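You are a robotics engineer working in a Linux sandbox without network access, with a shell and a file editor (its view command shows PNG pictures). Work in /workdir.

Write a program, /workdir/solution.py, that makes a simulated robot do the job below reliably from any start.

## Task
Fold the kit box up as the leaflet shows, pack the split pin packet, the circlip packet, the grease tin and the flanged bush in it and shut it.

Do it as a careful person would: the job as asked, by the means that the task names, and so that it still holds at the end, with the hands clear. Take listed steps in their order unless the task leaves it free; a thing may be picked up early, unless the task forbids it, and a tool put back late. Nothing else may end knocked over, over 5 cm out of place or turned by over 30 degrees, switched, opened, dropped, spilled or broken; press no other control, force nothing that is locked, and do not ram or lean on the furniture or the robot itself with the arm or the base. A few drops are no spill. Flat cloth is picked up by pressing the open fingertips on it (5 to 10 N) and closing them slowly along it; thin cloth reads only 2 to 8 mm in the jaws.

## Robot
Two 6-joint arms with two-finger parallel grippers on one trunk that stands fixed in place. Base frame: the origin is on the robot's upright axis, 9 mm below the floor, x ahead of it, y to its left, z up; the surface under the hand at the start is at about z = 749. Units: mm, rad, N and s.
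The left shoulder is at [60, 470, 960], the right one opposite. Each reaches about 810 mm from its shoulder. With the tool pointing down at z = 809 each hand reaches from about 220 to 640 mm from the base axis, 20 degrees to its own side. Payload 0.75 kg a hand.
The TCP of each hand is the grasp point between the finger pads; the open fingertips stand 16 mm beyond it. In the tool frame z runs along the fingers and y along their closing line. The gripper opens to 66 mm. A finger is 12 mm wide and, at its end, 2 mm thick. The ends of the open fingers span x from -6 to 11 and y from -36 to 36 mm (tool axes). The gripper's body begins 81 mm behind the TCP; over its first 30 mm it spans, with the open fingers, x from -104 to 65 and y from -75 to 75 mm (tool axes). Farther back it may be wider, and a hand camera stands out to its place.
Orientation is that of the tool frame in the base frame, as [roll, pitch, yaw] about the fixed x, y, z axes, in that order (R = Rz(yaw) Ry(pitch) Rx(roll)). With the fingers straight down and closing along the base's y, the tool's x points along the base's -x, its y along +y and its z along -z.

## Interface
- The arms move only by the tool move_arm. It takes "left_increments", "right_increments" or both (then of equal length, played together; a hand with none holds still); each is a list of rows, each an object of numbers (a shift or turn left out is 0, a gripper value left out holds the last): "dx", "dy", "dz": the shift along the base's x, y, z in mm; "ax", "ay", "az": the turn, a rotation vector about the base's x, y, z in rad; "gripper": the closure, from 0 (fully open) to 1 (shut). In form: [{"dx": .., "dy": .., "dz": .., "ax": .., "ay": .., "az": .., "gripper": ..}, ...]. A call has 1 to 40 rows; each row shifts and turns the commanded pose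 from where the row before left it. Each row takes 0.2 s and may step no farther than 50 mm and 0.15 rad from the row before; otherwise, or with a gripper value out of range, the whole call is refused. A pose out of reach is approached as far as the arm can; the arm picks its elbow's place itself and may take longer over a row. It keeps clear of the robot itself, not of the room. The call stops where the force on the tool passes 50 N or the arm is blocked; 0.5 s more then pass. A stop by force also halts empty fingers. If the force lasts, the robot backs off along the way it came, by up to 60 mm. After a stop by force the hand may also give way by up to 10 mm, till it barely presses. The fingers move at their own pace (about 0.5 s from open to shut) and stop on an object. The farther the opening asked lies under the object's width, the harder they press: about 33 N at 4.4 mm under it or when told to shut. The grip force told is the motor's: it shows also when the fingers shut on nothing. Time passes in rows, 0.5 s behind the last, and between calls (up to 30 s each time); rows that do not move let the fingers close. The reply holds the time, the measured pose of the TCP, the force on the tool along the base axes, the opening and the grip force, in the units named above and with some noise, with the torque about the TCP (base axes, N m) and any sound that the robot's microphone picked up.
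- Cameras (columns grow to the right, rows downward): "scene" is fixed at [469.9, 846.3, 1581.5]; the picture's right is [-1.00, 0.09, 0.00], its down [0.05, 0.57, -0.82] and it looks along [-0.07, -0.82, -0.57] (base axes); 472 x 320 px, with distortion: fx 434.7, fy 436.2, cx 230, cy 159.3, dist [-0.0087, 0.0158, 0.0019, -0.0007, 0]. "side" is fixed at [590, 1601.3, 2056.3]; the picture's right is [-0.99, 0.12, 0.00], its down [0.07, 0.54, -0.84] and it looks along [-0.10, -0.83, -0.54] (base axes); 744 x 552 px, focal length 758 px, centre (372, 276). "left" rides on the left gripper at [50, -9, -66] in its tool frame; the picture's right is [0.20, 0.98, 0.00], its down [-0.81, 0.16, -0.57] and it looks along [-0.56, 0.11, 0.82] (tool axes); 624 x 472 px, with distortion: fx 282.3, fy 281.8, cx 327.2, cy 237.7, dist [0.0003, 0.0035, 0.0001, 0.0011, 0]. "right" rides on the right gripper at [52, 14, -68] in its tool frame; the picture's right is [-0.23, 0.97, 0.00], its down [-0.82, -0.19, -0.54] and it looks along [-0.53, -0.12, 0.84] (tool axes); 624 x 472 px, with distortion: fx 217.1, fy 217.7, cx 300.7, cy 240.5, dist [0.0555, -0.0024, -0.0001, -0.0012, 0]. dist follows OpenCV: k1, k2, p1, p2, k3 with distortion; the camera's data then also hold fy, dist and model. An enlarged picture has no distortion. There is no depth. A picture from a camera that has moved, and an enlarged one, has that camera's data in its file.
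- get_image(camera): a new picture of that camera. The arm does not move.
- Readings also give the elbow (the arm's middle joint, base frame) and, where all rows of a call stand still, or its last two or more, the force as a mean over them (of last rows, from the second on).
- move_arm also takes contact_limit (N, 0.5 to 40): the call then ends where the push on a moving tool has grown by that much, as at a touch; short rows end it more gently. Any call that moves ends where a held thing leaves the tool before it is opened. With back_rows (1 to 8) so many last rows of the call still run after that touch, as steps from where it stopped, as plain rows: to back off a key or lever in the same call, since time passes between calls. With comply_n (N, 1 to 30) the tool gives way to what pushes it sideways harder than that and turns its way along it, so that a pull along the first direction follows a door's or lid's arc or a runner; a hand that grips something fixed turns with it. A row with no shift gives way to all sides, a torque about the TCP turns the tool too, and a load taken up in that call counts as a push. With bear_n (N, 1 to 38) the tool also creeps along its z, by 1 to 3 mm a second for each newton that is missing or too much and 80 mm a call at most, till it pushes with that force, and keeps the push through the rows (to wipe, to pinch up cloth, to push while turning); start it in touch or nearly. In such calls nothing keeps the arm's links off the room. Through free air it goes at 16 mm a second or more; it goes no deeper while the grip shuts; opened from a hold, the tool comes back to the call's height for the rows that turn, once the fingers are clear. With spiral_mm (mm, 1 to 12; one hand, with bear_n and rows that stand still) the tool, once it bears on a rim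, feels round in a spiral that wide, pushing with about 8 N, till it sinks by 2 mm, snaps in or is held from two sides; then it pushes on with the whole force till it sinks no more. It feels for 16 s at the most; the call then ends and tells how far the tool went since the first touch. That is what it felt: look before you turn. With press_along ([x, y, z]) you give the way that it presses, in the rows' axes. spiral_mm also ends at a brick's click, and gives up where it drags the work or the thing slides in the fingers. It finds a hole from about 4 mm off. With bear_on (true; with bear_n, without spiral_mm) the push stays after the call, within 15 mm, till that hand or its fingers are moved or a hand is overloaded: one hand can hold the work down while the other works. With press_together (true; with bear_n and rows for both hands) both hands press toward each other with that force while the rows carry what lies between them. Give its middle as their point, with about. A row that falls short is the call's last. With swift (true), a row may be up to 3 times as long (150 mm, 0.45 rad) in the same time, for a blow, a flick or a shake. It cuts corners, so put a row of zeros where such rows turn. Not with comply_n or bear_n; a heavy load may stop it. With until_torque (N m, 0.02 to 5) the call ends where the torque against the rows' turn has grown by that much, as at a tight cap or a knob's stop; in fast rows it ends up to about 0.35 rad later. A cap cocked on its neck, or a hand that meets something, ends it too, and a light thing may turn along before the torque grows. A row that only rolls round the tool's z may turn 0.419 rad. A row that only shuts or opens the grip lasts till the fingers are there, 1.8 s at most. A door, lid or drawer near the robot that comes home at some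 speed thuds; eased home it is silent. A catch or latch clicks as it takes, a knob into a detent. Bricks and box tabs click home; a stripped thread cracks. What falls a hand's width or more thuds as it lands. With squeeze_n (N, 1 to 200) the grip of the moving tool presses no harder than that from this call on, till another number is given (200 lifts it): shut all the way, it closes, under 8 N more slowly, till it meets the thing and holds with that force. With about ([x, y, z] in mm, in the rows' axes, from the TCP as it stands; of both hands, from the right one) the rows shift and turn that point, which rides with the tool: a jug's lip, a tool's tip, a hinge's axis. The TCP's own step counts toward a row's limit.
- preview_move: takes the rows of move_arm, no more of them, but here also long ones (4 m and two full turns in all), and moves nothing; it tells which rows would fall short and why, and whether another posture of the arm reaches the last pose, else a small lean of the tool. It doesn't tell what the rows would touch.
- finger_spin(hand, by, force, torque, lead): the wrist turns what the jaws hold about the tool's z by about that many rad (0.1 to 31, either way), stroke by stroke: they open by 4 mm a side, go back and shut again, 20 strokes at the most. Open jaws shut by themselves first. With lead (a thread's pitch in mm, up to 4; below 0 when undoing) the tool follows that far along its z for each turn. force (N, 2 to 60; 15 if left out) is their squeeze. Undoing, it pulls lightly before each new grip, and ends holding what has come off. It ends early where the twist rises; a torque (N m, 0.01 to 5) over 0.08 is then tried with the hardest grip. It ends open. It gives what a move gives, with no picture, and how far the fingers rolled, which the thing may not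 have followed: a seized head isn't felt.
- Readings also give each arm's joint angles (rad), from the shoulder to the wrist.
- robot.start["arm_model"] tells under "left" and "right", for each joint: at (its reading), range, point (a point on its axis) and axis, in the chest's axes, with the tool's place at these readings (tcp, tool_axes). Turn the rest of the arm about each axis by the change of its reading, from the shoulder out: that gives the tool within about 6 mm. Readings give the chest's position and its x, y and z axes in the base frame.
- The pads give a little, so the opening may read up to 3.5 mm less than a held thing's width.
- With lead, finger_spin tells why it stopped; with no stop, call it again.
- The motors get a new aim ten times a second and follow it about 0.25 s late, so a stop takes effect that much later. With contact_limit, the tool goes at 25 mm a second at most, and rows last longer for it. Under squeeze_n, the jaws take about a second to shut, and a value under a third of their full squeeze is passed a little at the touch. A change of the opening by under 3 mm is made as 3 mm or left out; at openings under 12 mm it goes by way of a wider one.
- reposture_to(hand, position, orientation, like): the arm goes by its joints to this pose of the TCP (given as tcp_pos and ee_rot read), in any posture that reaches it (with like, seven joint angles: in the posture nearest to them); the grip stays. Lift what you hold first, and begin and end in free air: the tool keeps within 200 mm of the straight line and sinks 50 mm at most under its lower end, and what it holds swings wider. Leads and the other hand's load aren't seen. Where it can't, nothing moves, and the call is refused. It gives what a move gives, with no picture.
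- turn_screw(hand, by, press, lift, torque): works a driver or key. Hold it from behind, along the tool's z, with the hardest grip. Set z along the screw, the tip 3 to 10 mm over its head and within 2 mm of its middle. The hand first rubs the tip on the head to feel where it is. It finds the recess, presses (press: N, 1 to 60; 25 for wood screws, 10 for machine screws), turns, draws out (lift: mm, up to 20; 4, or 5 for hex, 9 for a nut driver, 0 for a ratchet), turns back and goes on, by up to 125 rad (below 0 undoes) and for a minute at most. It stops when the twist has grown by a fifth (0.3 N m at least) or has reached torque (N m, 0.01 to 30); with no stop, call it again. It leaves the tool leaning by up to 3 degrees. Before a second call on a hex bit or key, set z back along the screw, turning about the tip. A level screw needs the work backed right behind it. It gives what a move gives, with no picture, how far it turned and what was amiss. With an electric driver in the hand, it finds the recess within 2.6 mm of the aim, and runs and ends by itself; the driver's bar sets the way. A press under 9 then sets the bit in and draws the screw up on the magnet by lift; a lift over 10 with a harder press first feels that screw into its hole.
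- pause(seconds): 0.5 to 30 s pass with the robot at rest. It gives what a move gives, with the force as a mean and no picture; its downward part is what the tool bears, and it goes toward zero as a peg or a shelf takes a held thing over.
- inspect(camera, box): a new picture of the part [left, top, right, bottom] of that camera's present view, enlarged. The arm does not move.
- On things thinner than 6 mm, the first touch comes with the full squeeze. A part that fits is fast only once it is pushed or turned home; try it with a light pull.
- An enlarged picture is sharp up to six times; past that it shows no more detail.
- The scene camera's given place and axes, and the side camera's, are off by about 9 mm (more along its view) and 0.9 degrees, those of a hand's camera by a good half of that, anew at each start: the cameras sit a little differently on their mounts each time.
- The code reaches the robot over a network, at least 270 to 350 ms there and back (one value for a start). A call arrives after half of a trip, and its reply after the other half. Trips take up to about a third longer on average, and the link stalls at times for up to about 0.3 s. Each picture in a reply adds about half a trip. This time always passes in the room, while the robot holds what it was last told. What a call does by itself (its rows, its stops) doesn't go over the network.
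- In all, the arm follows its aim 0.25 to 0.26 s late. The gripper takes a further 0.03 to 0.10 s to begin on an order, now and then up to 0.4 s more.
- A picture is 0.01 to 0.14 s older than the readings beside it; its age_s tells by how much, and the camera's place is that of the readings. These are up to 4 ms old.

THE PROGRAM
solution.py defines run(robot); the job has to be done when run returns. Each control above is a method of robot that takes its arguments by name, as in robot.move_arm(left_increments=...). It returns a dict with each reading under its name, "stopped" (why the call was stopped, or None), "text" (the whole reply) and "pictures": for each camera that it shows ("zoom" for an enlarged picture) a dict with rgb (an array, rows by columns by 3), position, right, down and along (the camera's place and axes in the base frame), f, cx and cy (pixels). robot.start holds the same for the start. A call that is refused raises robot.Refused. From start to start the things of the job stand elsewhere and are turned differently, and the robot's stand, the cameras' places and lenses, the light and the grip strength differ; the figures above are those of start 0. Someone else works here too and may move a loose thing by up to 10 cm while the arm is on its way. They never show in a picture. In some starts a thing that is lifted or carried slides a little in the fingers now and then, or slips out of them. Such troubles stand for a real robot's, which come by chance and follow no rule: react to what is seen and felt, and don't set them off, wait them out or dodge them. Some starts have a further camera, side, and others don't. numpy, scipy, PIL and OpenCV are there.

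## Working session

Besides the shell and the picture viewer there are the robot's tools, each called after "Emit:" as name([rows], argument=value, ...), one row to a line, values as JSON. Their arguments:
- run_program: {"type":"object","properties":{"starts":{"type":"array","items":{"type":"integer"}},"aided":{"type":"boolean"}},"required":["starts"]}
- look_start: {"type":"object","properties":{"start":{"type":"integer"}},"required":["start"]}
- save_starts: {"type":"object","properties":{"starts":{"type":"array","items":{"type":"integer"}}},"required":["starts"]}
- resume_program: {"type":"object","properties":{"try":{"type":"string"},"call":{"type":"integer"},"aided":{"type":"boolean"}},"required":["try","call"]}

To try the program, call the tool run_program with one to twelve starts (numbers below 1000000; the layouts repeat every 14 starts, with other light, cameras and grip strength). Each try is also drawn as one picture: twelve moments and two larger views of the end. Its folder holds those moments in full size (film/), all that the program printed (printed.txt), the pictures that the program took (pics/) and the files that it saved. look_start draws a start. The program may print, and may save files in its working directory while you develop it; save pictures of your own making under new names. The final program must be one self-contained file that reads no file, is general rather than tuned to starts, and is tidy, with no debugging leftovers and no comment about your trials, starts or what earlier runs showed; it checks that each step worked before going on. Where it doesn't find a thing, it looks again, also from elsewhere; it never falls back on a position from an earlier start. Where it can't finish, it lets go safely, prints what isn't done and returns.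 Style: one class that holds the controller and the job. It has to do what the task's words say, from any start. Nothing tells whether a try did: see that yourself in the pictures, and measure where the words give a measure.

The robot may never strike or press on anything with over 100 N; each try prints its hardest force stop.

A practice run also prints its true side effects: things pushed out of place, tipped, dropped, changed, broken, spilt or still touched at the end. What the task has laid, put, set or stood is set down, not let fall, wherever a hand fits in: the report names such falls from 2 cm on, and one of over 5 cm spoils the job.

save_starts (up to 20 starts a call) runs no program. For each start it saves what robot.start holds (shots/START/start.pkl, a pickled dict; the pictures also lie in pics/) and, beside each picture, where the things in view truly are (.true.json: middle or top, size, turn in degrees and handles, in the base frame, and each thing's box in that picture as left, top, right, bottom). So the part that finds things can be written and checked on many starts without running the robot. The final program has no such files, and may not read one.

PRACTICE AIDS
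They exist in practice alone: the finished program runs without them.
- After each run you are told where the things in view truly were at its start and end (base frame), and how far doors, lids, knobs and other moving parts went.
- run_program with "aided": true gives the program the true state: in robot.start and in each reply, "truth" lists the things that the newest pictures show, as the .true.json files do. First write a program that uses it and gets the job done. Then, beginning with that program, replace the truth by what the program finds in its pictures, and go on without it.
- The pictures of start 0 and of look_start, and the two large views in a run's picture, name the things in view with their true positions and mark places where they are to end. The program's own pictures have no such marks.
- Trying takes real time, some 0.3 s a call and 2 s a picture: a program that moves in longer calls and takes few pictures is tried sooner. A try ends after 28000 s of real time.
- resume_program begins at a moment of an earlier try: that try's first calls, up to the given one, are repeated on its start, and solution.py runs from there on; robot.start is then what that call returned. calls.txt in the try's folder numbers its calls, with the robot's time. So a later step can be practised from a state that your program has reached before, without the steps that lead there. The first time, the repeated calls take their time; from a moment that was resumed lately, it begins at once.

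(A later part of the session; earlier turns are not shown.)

```bash
cd /workdir; sed -n 1000,1531p dev/job.py
```

```text
            self.tried.append((round(cost.min()), round(max(room, -99))))  # dev
            best = max(best, (min(room, 8) - loss, box), key=lambda entry: entry[0])
            cost[self.apart(boxes, box) < 20] = np.inf
        return best[1]

    @staticmethod
    def apart(boxes, box):
        """How far places of the box lie from another, its turn included."""
        return norm((boxes - box)[..., :2, 3], axis=-1) + 150 * norm((boxes - box)[..., :2, 0], axis=-1)

    def relocate(self, steps):
        """Slides the box to a better place; a flat blank that will not be dragged gets a wing for a handle."""
        target = self.best_place(steps)
        for _ in range(4):
            gap = self.apart(self.box, target)
            if gap < 12:
                return
            self.note('move to', target[:2, 3], round(deg(heading(target))), self.tried)
            self.clear(LEFT)
            if self.handles():
                self.carry(target)
            else:
                self.shift(target)
                if self.apart(self.box, target) > max(.6 * gap, 25):
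                    if self.attempt < 2 and np.isfinite(self.rehearse(steps[0].action, self.box)):
                        return
                    self.fold_wing(('wing', 1))

    def map_things(self, tray=True):
        """The points that the hands keep clear of."""
        self.things = put(self.leaflet,
                          [LEAFLET * [x, up, up] for x in np.linspace(-1, 1, 19) for up in np.linspace(0, 1, 14)])
        if tray:
            filled = np.r_[border(TRAY, 10)[0] + 9 * EZ, lattice([(-84, 84), (-102, 102), (18, 18)], 21)]
            self.things = np.r_[self.things, put(self.tray, filled)]

    def survey(self):
        """Calibrates the arms and the cameras on the flat blank, and finds the tray and the leaflet."""
        shots, zero, mount = [self.shoot(hand) for hand in HANDS], dict(self.zero), dict(self.mount)
        self.swing(LEFT, self.rest[LEFT])
        for left in (2, 1, 0):
            try:
                self.find_blank()
                self.take_stock(shots + self.calibrate())
                break
            except self.faults as error:
                if not left:
                    raise
                print(f'survey: {error}')
                self.zero, self.mount = dict(zero), dict(mount)
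                shots = list(self.look_round())
        self.find_rests()
        for camera in list(self.fixed):
            shot = self.shoot(camera, put(self.box, (0, 50, 0)), 240)
            if self.align(shot, .04):
                self.fixed[camera] = shot['pose']
            else:
                print('no fit', camera)  # dev
                del self.fixed[camera]

    def look_round(self):
        """Pictures of the bench from both hands at several bearings."""
        for hand, side in HANDS.items():
            for waist in (1, .6, .2):
                self.swing(hand, np.array([side * waist, -.2, 1.5, 0, 1.75, 0]))
                yield self.shoot(hand)
            self.swing(hand, self.rest[hand])

    def find_rests(self):
        """Turns each resting arm out of the fixed cameras' view of the box."""
        marks = put(self.box, lattice([(-150, 150), (-170, 290), (0, 0)], 60))
        eyes = [eye[:3, 3] for eye in self.fixed.values()]
        for hand, side in HANDS.items():
            options = []
            for waist, stoop in zip((*np.linspace(self.rest[hand][0], -.25 * side, 4), -.25 * side, -.5 * side),
                                    (0, 0, 0, 0, .4, .4)):
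                q = np.r_[waist, self.rest[hand][1:] + (stoop, 0, 0, -stoop, 0)]
                cloud = self.arm_cloud(hand, q)[:, None]
                hidden = sum((norm(np.cross(cloud - eye, unit(marks - eye)), axis=2).min(0) < 40).mean()
                             for eye in eyes)
                if not options or self.room(hand, q, OPEN, self.things, ()) > 30:
                    options.append((hidden + .05 * len(options), q))
            self.rest[hand] = min(options, key=lambda option: option[0])[1]
            self.swing(hand, self.rest[hand])

    def take_stock(self, shots):
        """Finds the leaflet and the tray, and takes the bench to end at the blank's front edge."""
        for shot in shots:
            shot['pose'] = self.tip_at(shot['name'], shot['q']) @ inv(TIP) @ self.mount[shot['name']]
        self.leaflet, self.parts, self.packed = self.find_leaflet(shots), [], {}
        if self.leaflet is None:
            raise RuntimeError('the leaflet is not to be seen')
        taken = [(put(self.box, (0, y, 0)), 185) for y in (-100, 0, 100, 200)]
        taken += [(put(self.leaflet, (x, y, 0)), 180) for x in (-150, 0, 150) for y in (110, 260)]
        for _ in range(3):
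            self.tray = self.find_tray(shots, self.box, 550, taken)
            if self.tray is None:
                break
            self.note('tray', self.tray[:2, 3], round(self.share, 2))
            taken.append((self.tray[:3, 3], 100))
            self.edge = pose(rz(heading(self.box + self.tray + self.leaflet)), put(self.box, (0, -178, 0)))
            self.map_things()
            if self.holds_parts():
                return self.map_things()
        raise RuntimeError('the tray is not to be seen')

    def holds_parts(self):
        """Whether a close look shows parts on what is taken for the tray."""
        try:
            return any(len(self.parts_on('tray', self.view_tray(view))) > 1 for view in (0, 1))
        except RuntimeError:
            return False
        finally:
            for hand in HANDS:
                self.clear(hand)

    # ------------------------------------------------------------------ packing

    def parts_on(self, where, shot):
        """The parts that a picture shows in the box, on the tray, or on the tray and the bench round it."""
        ground, outside = raised(self.tray, TRAY_FLOOR), (np.abs(GRID) - TRAY)[..., :2].max(2)
        zones = [outside < 2]
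        if where == 'box':
            ground, zones = raised(self.box, CARD), [(np.abs(GRID - 3 * EY) < (99, 65, 1)).all(2)]
        elif where == 'bench':
            card = cv2.resize(cv2.dilate(self.shadow(shot, self.fold).astype('u1'), disc(1)), shot['free'].shape[::-1])
            shot, zones = dict(shot, free=shot['free'] * (1 - card)), [outside < 9, outside > -7]
        parts = [dict(part, where=where) for part in self.find_parts(shot, ground, zones)]
        return [part for part in parts
                if part['frame'][0, 3] > 190 and self.margins(part['frame'][None], np.zeros((1, 3)))['leaflet'] > 10]

    def hover(self, hand, place, distance, view=0):
        """A picture of a place from above; the views differ in how the hand is turned."""
        def path(lean, roll):
            return [pose(self.pointing(hand, place, lean, 0, roll), place) @ pose(place=(distance / 6, 0, -distance))]
        self.clear(OTHER[hand])
        options = ranked(costs(range(0, 41, 5), .2), costs(range(-90, 91, 30), .06, (0, 60, -60)[view % 3]))
        self.reach(hand, path(*self.choose(hand, path, options))[0], OPEN, 0)
        return self.shoot(hand)

    @staticmethod
    def near(part, others, gap=15):
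        return [other for other in others if norm((other['frame'] - part['frame'])[:2, 3]) < gap]

    def nearest(self, place):
        return min(HANDS, key=lambda hand: norm(place - self.shoulder[hand]))

    def view_tray(self, view):
        """A picture from over the tray, by which its place is renewed."""
        place = self.tray[:3, 3]
        shot = self.hover(self.nearest(place), place, 290, view)
        self.log('scan', [shot])
        tray = self.find_tray([shot], self.tray, 300)
        self.tray = self.tray if tray is None else tray
        self.note('tray', self.tray[:2, 3], round(self.share, 2))
        return shot

    def scan(self):
        """Finds the parts that are still to be packed: on the tray, on the bench or astray in the box."""
        place, missing = self.tray[:3, 3], len(SLOTS) - len(self.packed)
        shot = self.view_tray(self.attempt)
        parts = self.parts_on('tray', shot)
        if sum(part['whole'] for part in parts) < missing:
            parts += self.parts_on('tray', self.hover(self.nearest(place), place, 290, self.attempt + 1))
            parts.sort(key=lambda part: (not part['whole'], -part['sides'].prod()))
            parts = [part for count, part in enumerate(parts) if not self.near(part, parts[:count], 25)]
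        parts.sort(key=lambda part: (not part['round'], norm(part['frame'][:2, 3])))
        if len(parts) < missing:
            between = .6 * place + .4 * self.box[:3, 3]
            views = self.hover(self.nearest(between), between, 290, self.attempt), shot
            astray = [part for view in views for part in self.parts_on('bench', view) if not self.near(part, parts, 25)]
            parts += sorted(astray, key=lambda part: norm(part['frame'][:3, 3] - between))[:1]
            parts[:0] = self.fallen_in() if self.taken else []
        self.parts = parts[:missing]
        if not parts:
            raise RuntimeError('no part is to be seen')
        self.note('scan', round(self.share, 2), [(part['frame'][:2, 3].round(), part['sides'].round(), part['round'], part['where']) for part in self.parts])

    def fallen_in(self):
        """The parts in the box that were not laid there."""
        shots = [self.hover(RIGHT, put(self.box, (x, 0, 0)), 200, self.attempt + view)
                 for x, view in ((-70, 0), (70, 0), (0, 1), (0, 2))]
        self.log('heap', shots)
        inside = max((self.parts_on('box', shot) for shot in shots[::-1]), key=len)
        return self.find_heaped(shots, self.taken) or [
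            part for part in inside if len(inside) > len(self.packed) and not self.near(part, self.packed_parts())]

    def packed_parts(self):
        return [dict(part, frame=self.box @ part['frame']) for part in self.packed.values()]

    @staticmethod
    def part_cloud(part):
        ring = border(part['sides'] / 2, 4)[0]
        return put(part['frame'], (unit(ring) * part['sides'][1] / 2 if part['round'] else ring) + PART_HEIGHT * EZ)

    @staticmethod
    def flanged(part):
        """Tells the bush, which is small and brassy, from the tin."""
        return part['round'] and part['sides'].mean() < 47 and part['hue'] > .1

    def ferry(self, part, hands):
        """The hand, and its poses, that best take a part from where it lies to a free place in the box."""
        others = [self.part_cloud(other) for other in self.parts[1:] + self.packed_parts()]
        card, plans, spare = np.concatenate([self.card_cloud(), *others]), [], self.spare
        free = [slot for slot in range(len(SLOTS)) if slot not in self.packed]
        free = [slot for slot in free if (slot < 2) == part['round']] or free
        taken = put(inv(self.box), np.concatenate([1e3 * EX[None], *others]))[:, :2]
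        places = {(slot, shift): abs(shift) / 9 + slot % 2 * (6 if slot < 2 else 0)
                  - 3 * min(0, (np.abs(taken - SLOTS[slot] - (0, shift)) - part['sides'] / 2).max(1).min())
                  for slot in free for shift in ((0,) if slot < 2 else (0, 9, 18, -9))}

        def opening(skew):
            return min((part['sides'][0] + 12) / np.cos(rad(skew)) + abs(skew) / 6, OPEN)

        def take(twist, skew, tilt, lean):
            tip = part['frame'] @ pose(rz(rad(twist + skew))) @ held((0, 0, 0), tilt, 1, lean)
            ends = put(inv(self.tray) @ tip, [(x, y * opening(skew), 0) for x in (-6, 6) for y in (-.5, .5)])
            outside = (np.abs(ends) - TRAY)[:, :2].max(1)
            ground = np.where((-11 < outside) & (outside < 20), 11, TRAY_FLOOR + FLANGE * self.flanged(part))
            tip = raised(tip, max((ground + 2 - ends[:, 2]).max(), 5))
            return [tip, backed(tip, 90), raised(tip, 70)]

        def leave(place, twist, tilt, lean):
            spot = np.r_[SLOTS[place[0]], CARD] + place[1] * EY
            tip = self.box @ pose(rz(rad(twist)), spot) @ held((0, 0, 7 + abs(tilt) / 4), tilt, 1, lean)
            return [tip, raised(tip, 70)]
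        twists, skews = (range(0, 360, 30), (0,)) if part['round'] else ((0, 180), (-12, 0, 12))
        grips = ranked(costs(twists), costs(skews, .3), costs(range(-15, 16, 5), .6), costs(range(-40, 41, 5), .2))
        grips = [(cost, grip) for cost, grip in grips
                 if (take(*grip)[0] - part['frame'])[2, 3] + .38 * abs(grip[2]) - .07 * abs(grip[3]) < PART_HEIGHT - 1]
        for hand in hands:
            self.spare, rigid = AMPLE, self.arm_cloud(OTHER[hand], self.rest[OTHER[hand]])
            try:
                _, skew, tilt, lean = first = self.choose(hand, take, grips, opening(0), rigid, card)
                turns = (0, -15, 15, -30, 30, -45, 45) if part['round'] else (0, -6, 6)
                twists = {half + twist + skew / 4: abs(twist) / turns[-1] for half in (0, 180) for twist in turns}
                options = ranked(places, twists, costs(range(tilt - 10, tilt + 11, 5), .5, tilt),
                                 costs(range(lean - 20, lean + 21, 5), .3, lean))
                last = self.choose(hand, leave, options, opening(0) - 4, rigid, card, 0)
            except RuntimeError:
                continue
            start, end = take(*first)[0], leave(*last)[0]
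            laid = put(end @ inv(start) @ part['frame'], border(part['sides'] / 2, 10)[0])
            end = raised(end, self.box[2, 3] + CARD - laid[:, 2].min())
            merit = self.spare - np.abs(first[1:]) @ (.3, .6, .2)
            plans.append((merit, self.spare, hand, start, end, opening(skew), skew, last[0][0]))
        if not plans:
            raise RuntimeError('no hand can take the part to the box')
        _, least, *plan = max(plans, key=lambda plan: plan[0])
        self.spare = min(spare, least)
        return plan

    def grasp(self, hand, part, take, width, skew):
        """Shuts the fingers on a part; one that is caught by its flange or askew is taken anew."""
        self.squeeze, self.taken = 12 if part['round'] else 10, part
        self.reach(hand, raised(take, 25), width, 0)
        self.move(hand, take, speed=30, free=False)
        self.move(hand, width=0, free=False)
        self.wait(1)
        self.tell('grip', hand)
        caught = self.now[hand + '_gripper_width']
        for rise in (3, 6):
            if self.flanged(part) and self.now[hand + '_gripper_width'] > 35.5:
                self.move(hand, width=width, free=False)
                self.move(hand, raised(take, rise), speed=10, free=False)
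                self.move(hand, width=0, free=False)
                self.wait(1)
                self.tell('grip', hand)
        if skew and caught > part['sides'][0] + 3.5:
            angle = np.sign(skew) * min(2.6 * (caught + 2 - part['sides'][0]), 28)
            self.move(hand, pose(rz(rad(angle)) @ take[:3, :3], take[:3, 3]), speed=20, free=False)
            if self.now[hand + '_gripper_width'] > caught - 4:
                self.move(hand, width=width, free=False)
            self.move(hand, take, speed=20, free=False)
            self.move(hand, width=0, free=False)
            self.wait(1)
            self.tell('grip', hand)

    def bring(self, hand, tip):
        self.check_grip(hand, 10, OPEN)
        self.move(hand, raised(self.wanted(hand), 30), speed=50, push=(0, 0, 0), free=False)
        self.check_grip(hand, 10, OPEN)
        self.reach(hand, raised(tip, 55), 0, 15)

    def set_down(self, hand, tip):
        self.move(hand, raised(tip, 50))
        self.check_grip(hand, 10, OPEN)
        self.move(hand, tip, speed=25, push=-2 * EZ)
        self.tell('laid', hand)

    def transfer(self, hand, take, leave):
        """Lays a part down at a pose given in the box; if the hand does not get down there, it brings the part back."""
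        try:
            self.bring(hand, self.box @ leave)
            with contextlib.suppress(RuntimeError):
                self.look()
            target = self.box @ leave
            self.set_down(hand, target)
            if (self.tip(hand) - target)[2, 3] > 12:
                raise RuntimeError('something is in the way')
        except RuntimeError:
            target = take
            self.bring(hand, take)
            self.set_down(hand, take)
        self.move(hand, width=self.now[hand + '_gripper_width'] + 8, push=(0, 0, 0), free=False)
        self.move(hand, raised(target, 75), speed=60)
        if target is take:
            raise RuntimeError('the part did not go into the box')

    def way_in(self, hand, part, length):
        """A shift of a part toward a hand that keeps it on the tray."""
        start = part['frame'][:3, 3]
        end = start + length * unit((self.shoulder[hand] - start) * [1, 1, 0])
        if part['where'] == 'tray':
            end = put(self.tray, np.clip(put(inv(self.tray), end), np.r_[45 - TRAY[:2], 0], np.r_[TRAY[:2] - 45, 50]))
        return pose(place=end - start)

    def draw_near(self, part):
        """Takes a far part by its near end and slides it within reach."""
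        def path(twist, side, lean):
            grip = held((0, side * (part['sides'][1] / 2 - 13) * (not part['round']), 10), 0, 1, side * lean)
            tip = part['frame'] @ pose(rz(rad(twist))) @ grip
            return [tip, self.way_in(hand, part, 80) @ tip, raised(tip, 25)]
        skews = {half + skew: abs(skew) / 3 for half in (0, 180) for skew in (-10, 0, 10)}
        options = ranked(costs(range(0, 360, 30)) if part['round'] else skews, FLIPS, costs(range(20, 46, 5), .1))
        for hand in HANDS:
            try:
                way = self.choose(hand, path, options, rigid=NOTHING, card=self.card_cloud())
                break
            except RuntimeError:
                continue
        else:
            return self.drag(self.nearest(part['frame'][:3, 3]), part)
        start, end, _ = path(*way)
        self.clear(OTHER[hand])
        self.grasp(hand, part, start, OPEN, 0)
        self.move(hand, raised(start, 2), raised(end, 2), end, speed=30, free=False)
        self.tell('drawn', hand)
        self.move(hand, width=OPEN, free=False)
        self.move(hand, raised(end, 60))

    def drag(self, hand, part):
        """Drags a part by its top, only a short way since the tray may come along."""
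        def path(lean, roll):
            place = put(part['frame'], (0, 0, PART_HEIGHT + 3))
            tip = pose(self.pointing(hand, place, lean, 0, roll), place)
            return [tip, self.way_in(hand, part, 35) @ tip, raised(tip, 50)]
        self.clear(OTHER[hand])
        tips = path(*self.choose(hand, path, ranked(costs(range(0, 61, 10), .1), costs((0, 180))), 20,
                                 card=self.card_cloud()))
        self.press(hand, tips[0], 20, 4)
        self.move(hand, tips[1], speed=40)
        self.lift(hand)

    def topple(self, hand, part):
        """Tips a part that stands on edge over till it falls flat."""
        def path(twist, side, lean):
            edge = part['frame'] @ pose(rz(rad(twist))) @ pose(place=9 * side * EX)
            tips = [edge @ pose(ry(rad(side * tilt))) @ held((-9 * side, 0, 28), 0, 1, lean) for tilt in (0, 20, 40)]
            return [*tips, backed(tips[-1], 60), raised(tips[0], 50)]
        tips = path(*self.choose(hand, path, ranked(costs((0, 180)), FLIPS, costs(range(-40, 41, 10), .2)), 40,
                                 card=self.card_cloud()))
        self.squeeze = 8
        self.reach(hand, tips[0], 50)
        self.move(hand, width=0, free=False)
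        self.move(hand, *tips[1:3], speed=25, free=False)
        self.move(hand, width=28, free=False)
        self.move(hand, tips[3], speed=40)

    def pack(self):
        """Takes the next part to the box, and sees that it lies there."""
        part = self.parts[0]
        if part['where'] in INSIDE and self.attempt > 5:
            gaps = norm(put(inv(self.box), part['frame'][:3, 3])[:2] - SLOTS, axis=1)
            return self.count_in(part, next(int(slot) for slot in gaps.argsort() if slot not in self.packed))
        self.map_things(tray=False)
        try:
            hand, take, *_ = self.ferry(part, HANDS)
        except RuntimeError:
            if self.dry or part['where'] in INSIDE:
                raise
            self.parts = []
            return self.draw_near(part)
        if self.dry:
            return
        self.clear(OTHER[hand])
        self.reach(hand, backed(take, 90), OPEN, 0)
        if part['where'] != 'heap':
            shot = self.shoot(hand)
            self.log('near', [shot])
            near = self.near(part, self.parts_on(part['where'], shot), 25)
            if not near and self.attempt < 2:
                raise RuntimeError('the part is not where it was')
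            near = (near or [part])[0]
            if near['whole'] and near['sides'][0] < 26 and self.attempt < 4:
                self.parts = []
                return self.topple(hand, near)
            if near['whole']:
                axes, part = part['frame'][:3, :3], dict(near, round=(part if part['whole'] else near)['round'])
                part['frame'] = pose(axes, part['frame'][:3, 3]) if part['round'] else part['frame']
        self.note('part', part['frame'][:2, 3], part['sides'])
        hand, take, leave, width, skew, slot = self.ferry(part, [hand])
        self.grasp(hand, part, take, width, skew)
        leave = inv(self.box) @ leave
        self.transfer(hand, take, leave)
        self.move(hand, width=OPEN)
        shot, part = self.shoot(hand), dict(part, frame=self.box @ leave @ inv(take) @ part['frame'])
        self.log('laid', [shot])
        near = (self.near(part, self.parts_on('box', shot), 20)
                or self.near(part, self.parts_on('box', self.hover(RIGHT, self.box[:3, 3], 220)), 20))
        if not near:
            raise RuntimeError('the part is not seen in the box')
        self.note('seen', put(inv(self.box), near[0]['frame'][:3, 3]), near[0]['sides'])
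        self.count_in(dict(part, frame=near[0]['frame']), slot)

    def count_in(self, part, slot):
        self.packed, self.parts = {**self.packed, slot: dict(part, frame=inv(self.box) @ part['frame'])}, self.parts[1:]

    # ------------------------------------------------------------------ the whole job

    def let_go(self):
        """Frees the hands, last the one that holds the box down."""
        for hand in sorted(HANDS, key=self.pressing):
            width = min(self.now[hand + '_gripper_width'] + (15 if self.fast or hand == LEFT else OPEN), OPEN)
            for way in (backed(raised(self.tip(hand), 25), 35), raised(self.tip(hand), 50)):
                try:
                    self.move(hand, self.tip(hand), push=(0, 0, 0), free=False)
                    self.move(hand, raised(self.wanted(hand), 5), width=width, free=False)
                    self.withdraw(hand, way, speed=40)
                    break
                except self.faults as error:
                    print(f'letting go: {error}')

    def review(self, view=0):
        """Takes the hands away and sees anew how the box stands."""
        self.let_go()
        self.parts = []
        self.map_things()
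        with contextlib.suppress(RuntimeError):
            self.look()
        for hand in HANDS:
            self.clear(hand)
        shots = self.glance() + [self.hover(RIGHT, put(self.box, (0, 60, 30)), 240, view)]
        self.refit(shots)
        self.check_lock()

    def work(self):
        """Goes on with the first step that is not done, and returns the titles of those left."""
        steps, tries, upsets = self.steps(), [], 0
        while True:
            try:
                if upsets:
                    self.review(upsets - 1)
                left = [step for step in steps if not step.done()]
                if not left or tries.count(left[0].title) == 8:
                    return [step.title for step in left]
                title, action = left[0].title, left[0].action
                self.attempt, upsets = tries.count(title), 0
                tries.append(title)
                self.begin(steps.index(left[0]), title)
                if action is type(self).pack and not self.parts:
                    self.scan()
                if not any(part['where'] in INSIDE for part in self.parts):
                    self.relocate(left)
                action(self)
                self.map_things()
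            except self.faults as error:
                print(f'{tries[-1]}: {error}')
                upsets += 1
                if upsets > 3:
                    return [step.title for step in steps if not step.done()]

    def run(self):
        left = ['find the box, the tray and the leaflet']
        try:
            self.survey()
            left = self.work()
            if left:
                self.let_go()
            for hand in HANDS:
                self.clear(hand)
        except self.faults as error:
            print(error)
        print('Not done: ' + ', '.join(left) if left else 'The box is folded, packed and shut.')

    def steps(self):
        """The job: for each step its title, its action, where it wants the box, and its check."""
        def panel(name, action, angle, *wishes):
            title = f"fold the {RIGHT if name[1] > 0 else LEFT} {name[0]}"
            return Step(title, lambda job: action(job, name), wishes, lambda: self.fold[name] > angle)

        def side(name, *wishes):
            first = panel(name, kind.raise_side, 67, *wishes)
            title = first.title.replace('fold', 'square')
            return first, Step(title, lambda job: job.square_side(name), wishes, lambda: name in self.squared)

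        def part(count):
            wishes = [(LEFT, 0, 0, -670)] if norm(self.tray[:2, 3] - self.shoulder[RIGHT][:2]) > 640 else []
            return Step(f'pack part {count} of 4', kind.pack, wishes, lambda: len(self.packed) >= count)
        kind = type(self)
        sides = [side(('side', 1), ('platform', 150, 10, 225), ('platform', 146, -128, 190), (RIGHT, 0, 0, -500)),
                 side(('side', -1), (RIGHT, -150, 0, -565), ('tray', -150, 0, 40), ('platform', 110, -128, 190))]
        return [
            *itertools.chain(*sorted(sides, key=lambda pair: -min(self.rehearse(pair[0].action, self.box), 8))),
            panel(('back ear', 1), kind.fold_ear, 62,
                  ('platform', 110, 68, 280), ('platform', -80, -100, 280), (LEFT, -80, -100, -650)),
            panel(('back ear', -1), kind.fold_ear, 62,
                  (RIGHT, -110, 68, -530), ('platform', -80, -100, 290), (LEFT, -80, -100, -650)),
            panel(('front ear', 1), kind.fold_ear, 62,
                  ('platform', 110, -68, 272), (LEFT, -80, -100, -670)),
            panel(('front ear', -1), kind.fold_ear, 62,
                  (RIGHT, -110, -68, -530), ('platform', -40, -160, 280), (LEFT, -80, -160, -650)),
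            Step('crease the front wall', kind.start_front,
                 [('platform', 96, -165, 194), ('platform', -120, -200, 280), ('edge', 0, -175, 0),
                  (RIGHT, 0, -145, -565), (LEFT, -85, -150, -675)],
                 lambda: sum(self.fold[name] for name in FRONT) > 24),
            Step('lock the front wall', kind.fold_front,
                 [('platform', 96, -165, 198), ('platform', -120, -200, 245),
                  (LEFT, -80, 0, -750), (RIGHT, 40, -70, -540)],
                 lambda: 'front' in self.fast),
            panel(('wing', 1), kind.fold_wing, 87,
                  ('platform', 138, 200, 260), (RIGHT, 0, 200, -440), ('leaflet', 138, 200, 70)),
            panel(('wing', -1), kind.fold_wing, 87,
                  (RIGHT, -138, 200, -560), ('tray', -138, 200, 40), ('leaflet', -138, 200, 70)),
            Step('raise the back wall', kind.raise_back,
                 [(RIGHT, 0, 294, -560), ('leaflet', 0, 294, 70), (LEFT, -100, 0, -690), (LEFT, -400, 0, -740)],
                 lambda: ('wing', 1) in self.fast and self.fold['back'] + self.fold['lid'] > 33),
            *map(part, (1, 2, 3, 4)),
            Step('shut the lid', kind.shut,
                 [(LEFT, -55, -63, -680), ('platform', -55, -180, 230), ('platform', 102, -72, 212),
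                  (RIGHT, 0, 200, -520)],
                 lambda: self.fold['back'] + self.fold['lid'] > 174)]
```

```bash
cd /workdir; cat tmp/drv_dev.py; cat dev/dbg.py; cat tmp/sum.py; sed -n 308,440p dev/core.py
```

```text
import sys,os;sys.path[:0]=['/workdir/dev']
from dbg import *
@guarded
def run(robot):
    s=X(Spy(robot));s.most=7;n=int(os.getcwd().split('start')[-1])
    if n%4==1: s.fixed.pop('side',0)
    s.survey(); s.anchor()
    s.go()
"""Development helpers: state snapshots for resume_program, truth printing."""
import pickle,numpy as np,cv2,os,glob
from core import *
np.set_printoptions(suppress=True,linewidth=200,precision=1)
NAMES={'front wall':'front','wall top':'top','inner wall':'inner','back wall':'back','lid':'lid','lid flap':'flap'}
for w,s in HANDS.items():
    NAMES.update({w+' side':('side',s),w+' front ear':('front ear',s),w+' back ear':('back ear',s),w+' lid wing':('wing',s)})
def short(k): return k if isinstance(k,str) else 'LR'[k[1]>0]+''.join(w[0] for w in k[0].split())
class Spy:
    def __init__(s,robot): s.r=robot;s.start=robot.start;s.Refused=robot.Refused;s.n=0;s.last=robot.start;s.trace=[]
    def __getattr__(s,name):
        def f(**k):
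            s.n+=1;s.last=getattr(s.r,name)(**k)
            s.trace.append((s.n,name,{a:b for a,b in s.last.items() if a!='pictures'}))
            for a in s.last['text'].splitlines():
                if any(w in a.lower() for w in('sound','hear','micro','click','thud')): print('  SOUND',s.n,a[:200])
            return s.last
        return f
class Dbg:
    def truth(s): return {t['name']:t for t in s.robot.last.get('truth',[])}
    def true_fold(s): return {NAMES[n[8:]]:t['now'] for n,t in s.truth().items() if n[8:] in NAMES}
    def true_box(s):
        b=s.truth().get('kit box');return None if b is None else pose(rz(rad(b['yaw'])),np.array(b['centre'])-[0,0,1.5])
    def note(s,*a):
        if not s.dry or s.__dict__.get('loud'): print('  ',*a)
    def tell(s,tag,*hands):
        if s.dry: return
        o=f'[{s.robot.n}] {tag}:';b=s.truth().get('kit box')
        if b: d=inv(s.box)@s.__dict__.get("off",np.eye(4))@s.true_box();o+=' box%s y%.0f t%s'%(d[:3,3].round().astype(int),deg(np.arctan2(d[1,0],d[0,0])),b['tilt'])
        old=s.__dict__.setdefault('told',{});new={k:v for k,v in s.true_fold().items() if abs(v-old.get(k,0))>1.5};old.update(new)
        o+=' '+' '.join(f'{short(k)}={v:.0f}' for k,v in sorted(new.items(),key=lambda x:short(x[0])))
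        for h in hands: o+=f" | {h[0]} {put(inv(s.box),s.tip(h)[:3,3])} e{s.box[:3,:3].T@(s.tip(h)-s.wanted(h))[:3,3]} F{(s.box[:3,:3].T@s.now[h+'_force']).round().astype(int)} w{s.now[h+'_gripper_width']:.0f} g{s.now[h+'_grasp_force']:.0f}"
        print(' '.join(o.split()),flush=True)
    def mark(s,name):
        if s.dry: return
        pickle.dump(({k:v for k,v in s.__dict__.items() if k!='robot'},s.robot.n),open(f'state_{name}.pkl','wb'));print('MARK',name,s.robot.n,flush=True)
    @classmethod
    def restore(cls,robot,run,name):
        s=cls.__new__(cls);d,n=pickle.load(open(f'/workdir/runs/{run}/state_{name}.pkl','rb'));s.__dict__.update(d);s.robot=Spy(robot);s.robot.n=n;s.__dict__.pop('last',0);return s
    @classmethod
    def find(cls,robot,*runs):
        best=None
        for f in sum([glob.glob(f'/workdir/runs/{r}_start*/state_*.pkl') for r in runs],[]):
            if f.split('/')[-2].split('start')[1]!=os.getcwd().split('start')[-1] and 'start' in os.getcwd(): continue
            now=pickle.load(open(f,'rb'))[0]['now'];e=abs(now['t']-robot.start['t'])/5+sum(norm(np.subtract(now[h+'_tcp_pos'],robot.start[h+'_tcp_pos'])) for h in HANDS)
            if best is None or e<best[0]: best=e,f
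        print('  from',best);return cls.restore(robot,best[1].split('/')[-2],best[1].split('state_')[1][:-4])
    def snap(s,tag,cam='scene',at=(0,0,30),r=130):
        if s.dry: return
        sh=s.shoot(cam) if cam in HANDS else s.shoot(cam,put(s.box,at),r);cv2.imwrite(f'v{s.robot.n:03d}_{tag}.png',sh['rgb'][...,::-1]);return sh
    def at(s,p,z=(0,0,-1),y=(1,0,0)):
        z=unit(z);x=unit(np.cross(y,z));return s.box@pose(np.c_[x,np.cross(z,x),z],p)
    def to(s,h,T,width=None):
        q=s.joints_for(h,T,None);print('  q',h,np.round(q,2).tolist());s.swing(h,q,width)
    def play(s,tracks,free=True):
        super().play(tracks,free)
        if s.dry: return
        with open('lag.pkl','ab') as f:
            for h in tracks:
                q=s.joints(h);ax,pt,T=s.chain(h,q);J=np.cross(ax,(T@TIP)[:3,3]-pt)*1e-3
                pickle.dump(dict(n=s.robot.n,h=h,q=q,e=q-s.solve(h,s.aim[h],q)-s.lag_terms(h,q,0*q)@s.lag[h],d=s.drift[h].copy(),t=J@s.now[h+'_force'],p=s.push[h]),f)
    def upright(s,h,p,bend=.6):
        P=put(s.box,p);d=s.box[:3,:3].T@unit((s.shoulder[h]-P)*[1,1,0])
        for a in range(0,80,3):
            z=lean(a,d)
            if s.joints_for(h,s.at(p,z,np.cross(d,EZ)),None)[2]>bend: return z,np.cross(d,EZ)
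def guarded(f):
    def run(robot):
        import sys
        out=sys.stdout;sys.stdout=open('full.txt','w')
        inner(robot)
        sys.stdout.close();sys.stdout=out
        print(''.join([l[:160] for l in open('full.txt') if not l.startswith((' ','[','MARK','STEP','blank','calib'))][-4:]))
    def inner(robot):
        try: f(robot)
        except Exception as e:
            import traceback;print('ERROR',repr(e),[(x.name,x.lineno) for x in traceback.extract_tb(e.__traceback__)][1:])
    return run
def lean(a,d=(1,0,0)): return -np.cos(rad(a))*EZ-np.sin(rad(a))*unit(d)
from job import *
class X(Dbg,Job):
    trust=True
    def log(s,tag,shots,**k):
        S=[{**{a:b for a,b in x.items() if a not in('tan','hue','light','rgb','free')},'png':cv2.imencode('.png',np.dstack([x['rgb'],x['free'].astype('u1')]))[1]} for x in shots]
        pickle.dump(dict(shots=S,box=s.box,fold=dict(s.fold),tray=s.tray,things=s.truth(),off=s.__dict__.get('off'),**k),open(f'log_{s.robot.n:04d}_{tag}.pkl','wb'))
    def shoot(s,*a,**k):
        sh=super().shoot(*a,**k);s.__dict__.setdefault('T',{}).update(s.truth());return sh
    def fine_box(s,T):
        F={NAMES[n[8:]]:t['now'] for n,t in T.items() if n[8:] in NAMES};fr=s.frames({**s.fold,**F});A=[];B=[]
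        if 'kit box' in T: A.append((0,0));B.append(T['kit box']['centre'][:2])
        for n,t in T.items():
            k=NAMES.get(n[8:]);p=k
            while p and p!='floor' and p in F: p=PANELS[p][0]
            if k and p=='floor': A.append(put(fr[PANELS[k][0]],(*PANELS[k][1],1.5))[:2]);B.append(t['pivot'][:2])
        if len(A)<3: return None,F
        A=np.array(A)@[1,1j];B=np.array(B)@[1,1j];a=np.angle(((B-B.mean())*np.conj(A-A.mean())).sum());c=B.mean()-A.mean()*np.exp(1j*a)
        return pose(rz(a),(c.real,c.imag,s.box[2,3])),F
    def true_box(s):
        b=s.truth().get('kit box');return None if b is None else pose(rz(rad(b['yaw'])),(*b['centre'][:2],s.box[2,3]+b['centre'][2]-s.__dict__.setdefault('z0',b['centre'][2])))
    def anchor(s): s.off=s.box@inv(s.fine_box(s.T)[0]);s.true_box()
    def look(s,expect=(),place=None):
        s.fold.update(expect)
        if place is not None: s.box=place
        if s.dry: return
        shots=s.glance();B,F=s.fine_box(s.T);B=None if B is None else s.off@B
        s.log('look',shots,expect=dict(expect),B=B,F=F)
        st=s.box,s.fold;share=s.fit(shots,list(expect));s.judge('look %.2f'%share,B,F)
        if share<.12: s.box,s.fold=st;raise RuntimeError('the box is not where it should be')
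    def glance(s): s.T={};return super().glance()
    def refit(s,shots):
        B,F=s.fine_box(s.T);B=None if B is None else s.off@B
        s.log('review',shots,expect={},B=B,F=F);super().refit(shots);s.judge('review',B,F)
    def judge(s,o,B,F):
        if B is not None:
            d=inv(B)@s.box
            if s.apart(B,s.box)>5:
                o+=' BADPOSE %s %.1f'%(d[:2,3],deg(heading(d)))
                if not s.trust: s.box=B
        for k,v in F.items():
            if abs(v-s.fold[k])>6 and k not in s.fast:
                o+=' BAD %s %.0f/%.0f'%(short(k),s.fold[k],v)
                if not s.trust: s.fold[k]=v
        s.robot.last=dict(s.robot.last,truth=list(s.T.values()));s.tell(o)
    def begin(s,k,name):
        print('STEP',k,name,'t=%.0f'%s.now['t'],'call',s.robot.n,flush=True)
        pickle.dump(({k:v for k,v in s.__dict__.items() if k!='robot'},s.robot.n),open(f'state_{s.robot.n}.pkl','wb'))
        if k>=s.__dict__.get('last',99) or s.attempt>=s.__dict__.get('most',9): raise SystemError('enough')
    def go(s):
        left=s.work()
        if left: print('FAILED',left[0]);return
        for h in HANDS: s.clear(h)
        s.mark('end');s.look();print('DONE',{short(k):round(v) for k,v in s.true_fold().items()})
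R,L='right','left'
import sys,glob,re
for d in sorted(glob.glob(f'/workdir/runs/{sys.argv[1]}_start*')):
    n=int(d.split('start')[1]);o=f'{n}(L{n%14}):'
    for l in open(d+'/full.txt'):
        m=re.match(r'STEP (\d+).*call (\d+)',l)
        if m: o+=f' {m[1]}'+(f'@{m[2]}' if int(m[1])>5 else '')
        elif 'move to' in l: o+='m'
        elif 'BADPOSE' in l: o+=' <'+re.search(r'BADPOSE.*?\] \S+',l)[0]+'>'
        elif 'slip stop' in l or 'out of reach' in l or 'SOUND' in l and 'click' not in l: o+=' <'+l.strip()[:50]+'>'
        elif not l.startswith((' ','[','MARK','blank','calib')): o+=' <<'+l.strip()[:150]+'>>'
    print(o)
        before, length, done = dict(self.goal), max(map(len, tracks.values())), 0
        while done < length:
            count = -(-(length - done) // -(-(length - done) // 40))
            rows = {hand + '_increments': [self.row(hand, *track[min(done + k, len(track) - 1)]) for k in range(count)]
                    for hand, track in tracks.items()}
            self.now = self.robot.move_arm(**rows, squeeze_n=self.squeeze)
            self.clicked |= 'click' in self.now['text']
            fault = self.now['stopped']
            if fault:
                for hand in HANDS:
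                    if self.push[hand].any():
                        tracks.setdefault(hand, [(self.goal[hand], self.push[hand], self.width[hand])])
                    self.resume(hand)
                slip = re.search(r'row (\d+).*left the tool', fault)
                if not slip:
                    raise RuntimeError(f"a move was {fault.split(' (the')[0]}")
                print('  slip stop', slip[1])  # dev
                count = int(slip[1]) - (done + int(slip[1]) == length)
            done += count
        for hand in tracks:
            if hand + ' hand out of reach' in self.now['text']:
                print('  out of reach', hand)  # dev
                self.resume(hand)
                if norm((self.tip(hand) - self.tip_at(hand, tracks[hand][-1][0]))[:3, 3]) > 12:
                    raise RuntimeError(f'the {hand} hand fell short')
            elif free and norm(self.push[hand]) < .01:
                self.learn_lag(hand, np.abs(self.goal[hand] - before[hand]).max())

    def resume(self, hand):
        """Takes the commanded pose up again after a stop, which leaves the arm floating where it is."""
        q = self.goal[hand] = self.joints(hand)
        self.push[hand], self.drift[hand] = np.zeros(3), np.zeros(6)
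        self.aim[hand] = self.chain(hand, q - self.lag_terms(hand, q, self.drift[hand]) @ self.lag[hand])[2]
        self.lag_spread[hand][:6, :6] += np.diag([4, 4, 4, 12, 12, 12]) ** 2

    def track(self, hand, tips, speed, push=None, width=None, slack=.02):
        """Rows through the fingertip poses, eased in and out; push and width change on the way."""
        rate, last = min(.55, speed / 60), self.wanted(hand)
        postures, places, times = [self.goal[hand]], [-1], [0]
        for index, tip in enumerate(tips):
            length, angle = norm(tip[:3, 3] - last[:3, 3]), norm(turn_of(tip[:3, :3] @ last[:3, :3].T))
            count = int(max(length / 8, angle / .03)) + 1
            for share in np.arange(1, count + 1) / count:
                q = self.joints_for(hand, blend(last, tip, share), postures[-1])
                times.append(times[-1] + max(length / count / speed, angle / count / rate,
                                             np.abs(q - postures[-1]).max() / rate / 1.2, 1e-3))
                postures.append(q)
                places.append(index - 1 + share)
            last = tip
        asked, postures = postures, np.clip(postures, LOW, HIGH)
        if np.abs(postures - asked)[1:].max() > slack:
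            raise RuntimeError(f'the {hand} hand cannot reach')
        count = int(np.ceil(times[-1] / .2)) + 2
        pace = np.minimum(1, np.minimum(np.arange(1, count + 1) / 2, np.arange(count, 0, -1) / 3))
        pushes = np.vstack([self.push[hand], self.push[hand] if push is None else push])
        widths = np.atleast_1d(self.width[hand] if width is None else width)
        rows = []
        for share in np.cumsum(pace) / pace.sum():
            place = np.interp(share * times[-1], times, places)
            stage = share if len(pushes) == 2 else place + 1
            rows.append((np.array([np.interp(share * times[-1], times, column) for column in postures.T]),
                         np.array([np.interp(stage, np.arange(len(pushes)), column) for column in pushes.T]),
                         np.interp(place, np.arange(len(widths)), widths)))
        return rows

    def move(self, hand, *tips, speed=100, push=None, width=None, free=True):
        """Moves the fingertips through these poses; `free` is false where something may hold them back."""
        self.play({hand: self.track(hand, tips or [self.wanted(hand)], speed, push, width)}, free)

    def withdraw(self, hand, *tips, speed=100):
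        """A move away from the work, in which a joint may stay at its limit."""
        self.play({hand: self.track(hand, tips, speed, slack=np.inf)})

    def settle(self, hand, within=1.0):
        """Corrects the aim till the fingertips rest where they were sent."""
        for _ in range(3):
            if norm(self.tip(hand)[:3, 3] - self.wanted(hand)[:3, 3]) < within:
                break
            goal, self.goal[hand] = self.goal[hand], self.joints(hand)
            self.play({hand: [(goal, self.push[hand], self.width[hand])]})

    def wait(self, seconds):
        if not self.dry:
            self.now = self.robot.pause(seconds=seconds)

    def swing(self, hand, q, width=None):
        """Goes through free air by the joints."""
        start = self.goal[hand]
        tips = [self.tip_at(hand, start + share * (q - start)) for share in np.linspace(0, 1, 13)[1:]]
        self.move(hand, *tips, speed=170, width=width)

    # ------------------------------------------------------------------ cameras

    @staticmethod
    def lens_pose(shot):
        u, _, v = np.linalg.svd(np.c_[shot['right'], shot['down'], shot['along']])
        return pose(u @ v, shot['position'])

    @staticmethod
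    def pixels(shot, points):
        """Projects points given in the camera's frame."""
        depth = np.maximum(points[..., 2], 1e-3)
        x, y = points[..., 0] / depth, points[..., 1] / depth
        k = shot.get('dist', np.zeros(5))
        r = np.minimum(x * x + y * y, 3.5)
        gain = 1 + r * (k[0] + r * (k[1] + r * k[4]))
        a, b = np.clip(x, -2, 2), np.clip(y, -2, 2)
        u = x * gain + 2 * k[2] * a * b + k[3] * (r + 2 * a * a)
        v = y * gain + 2 * k[3] * a * b + k[2] * (r + 2 * b * b)
        return np.stack([shot['f'] * u + shot['cx'], shot.get('fy', shot['f']) * v + shot['cy']], -1)

    def hulls(self, hand, q, width):
        """The arm as convex lumps, each given by its corners."""
        _, points, tool = self.chain(hand, q + self.zero[hand])
        crank = points[1] + rz(q[0]) @ ry(q[1]) @ (UPPER_ARM * EZ)
        return ([put(tool, (FINGER + width / 2 * EY) * [1, s, 1]) for s in (1, -1)]
                + [put(tool, list(itertools.product(*block))) for block in BLOCKS]
                + [np.r_[points[2] + BALL, points[3] + BALL],
                   np.r_[points[1] + 1.6 * BALL, points[2] + BALL, crank + BALL]])

    def shoot(self, camera, about=None, radius=200):
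        """A picture with its true camera pose and a mask of what the arms leave in sight."""
        if about is None:
            shot = dict(self.robot.get_image(camera=camera)['pictures'][camera])
        else:
            lens = self.lens[camera]
            centre = put(inv(self.fixed[camera]), about)
            middle, reach = self.pixels(lens, centre), lens['f'] * radius / centre[2] * np.array([1.25, .85])
            frame = np.r_[np.clip(middle - reach, 0, lens['size'] - 40), np.clip(middle + reach, 30, lens['size'] - 2)]
            shot = dict(self.robot.inspect(camera=camera, box=[int(v) for v in frame])['pictures']['zoom'])
        shot['name'] = camera
        if camera in HANDS:
            shot['q'] = self.joints(camera)
```

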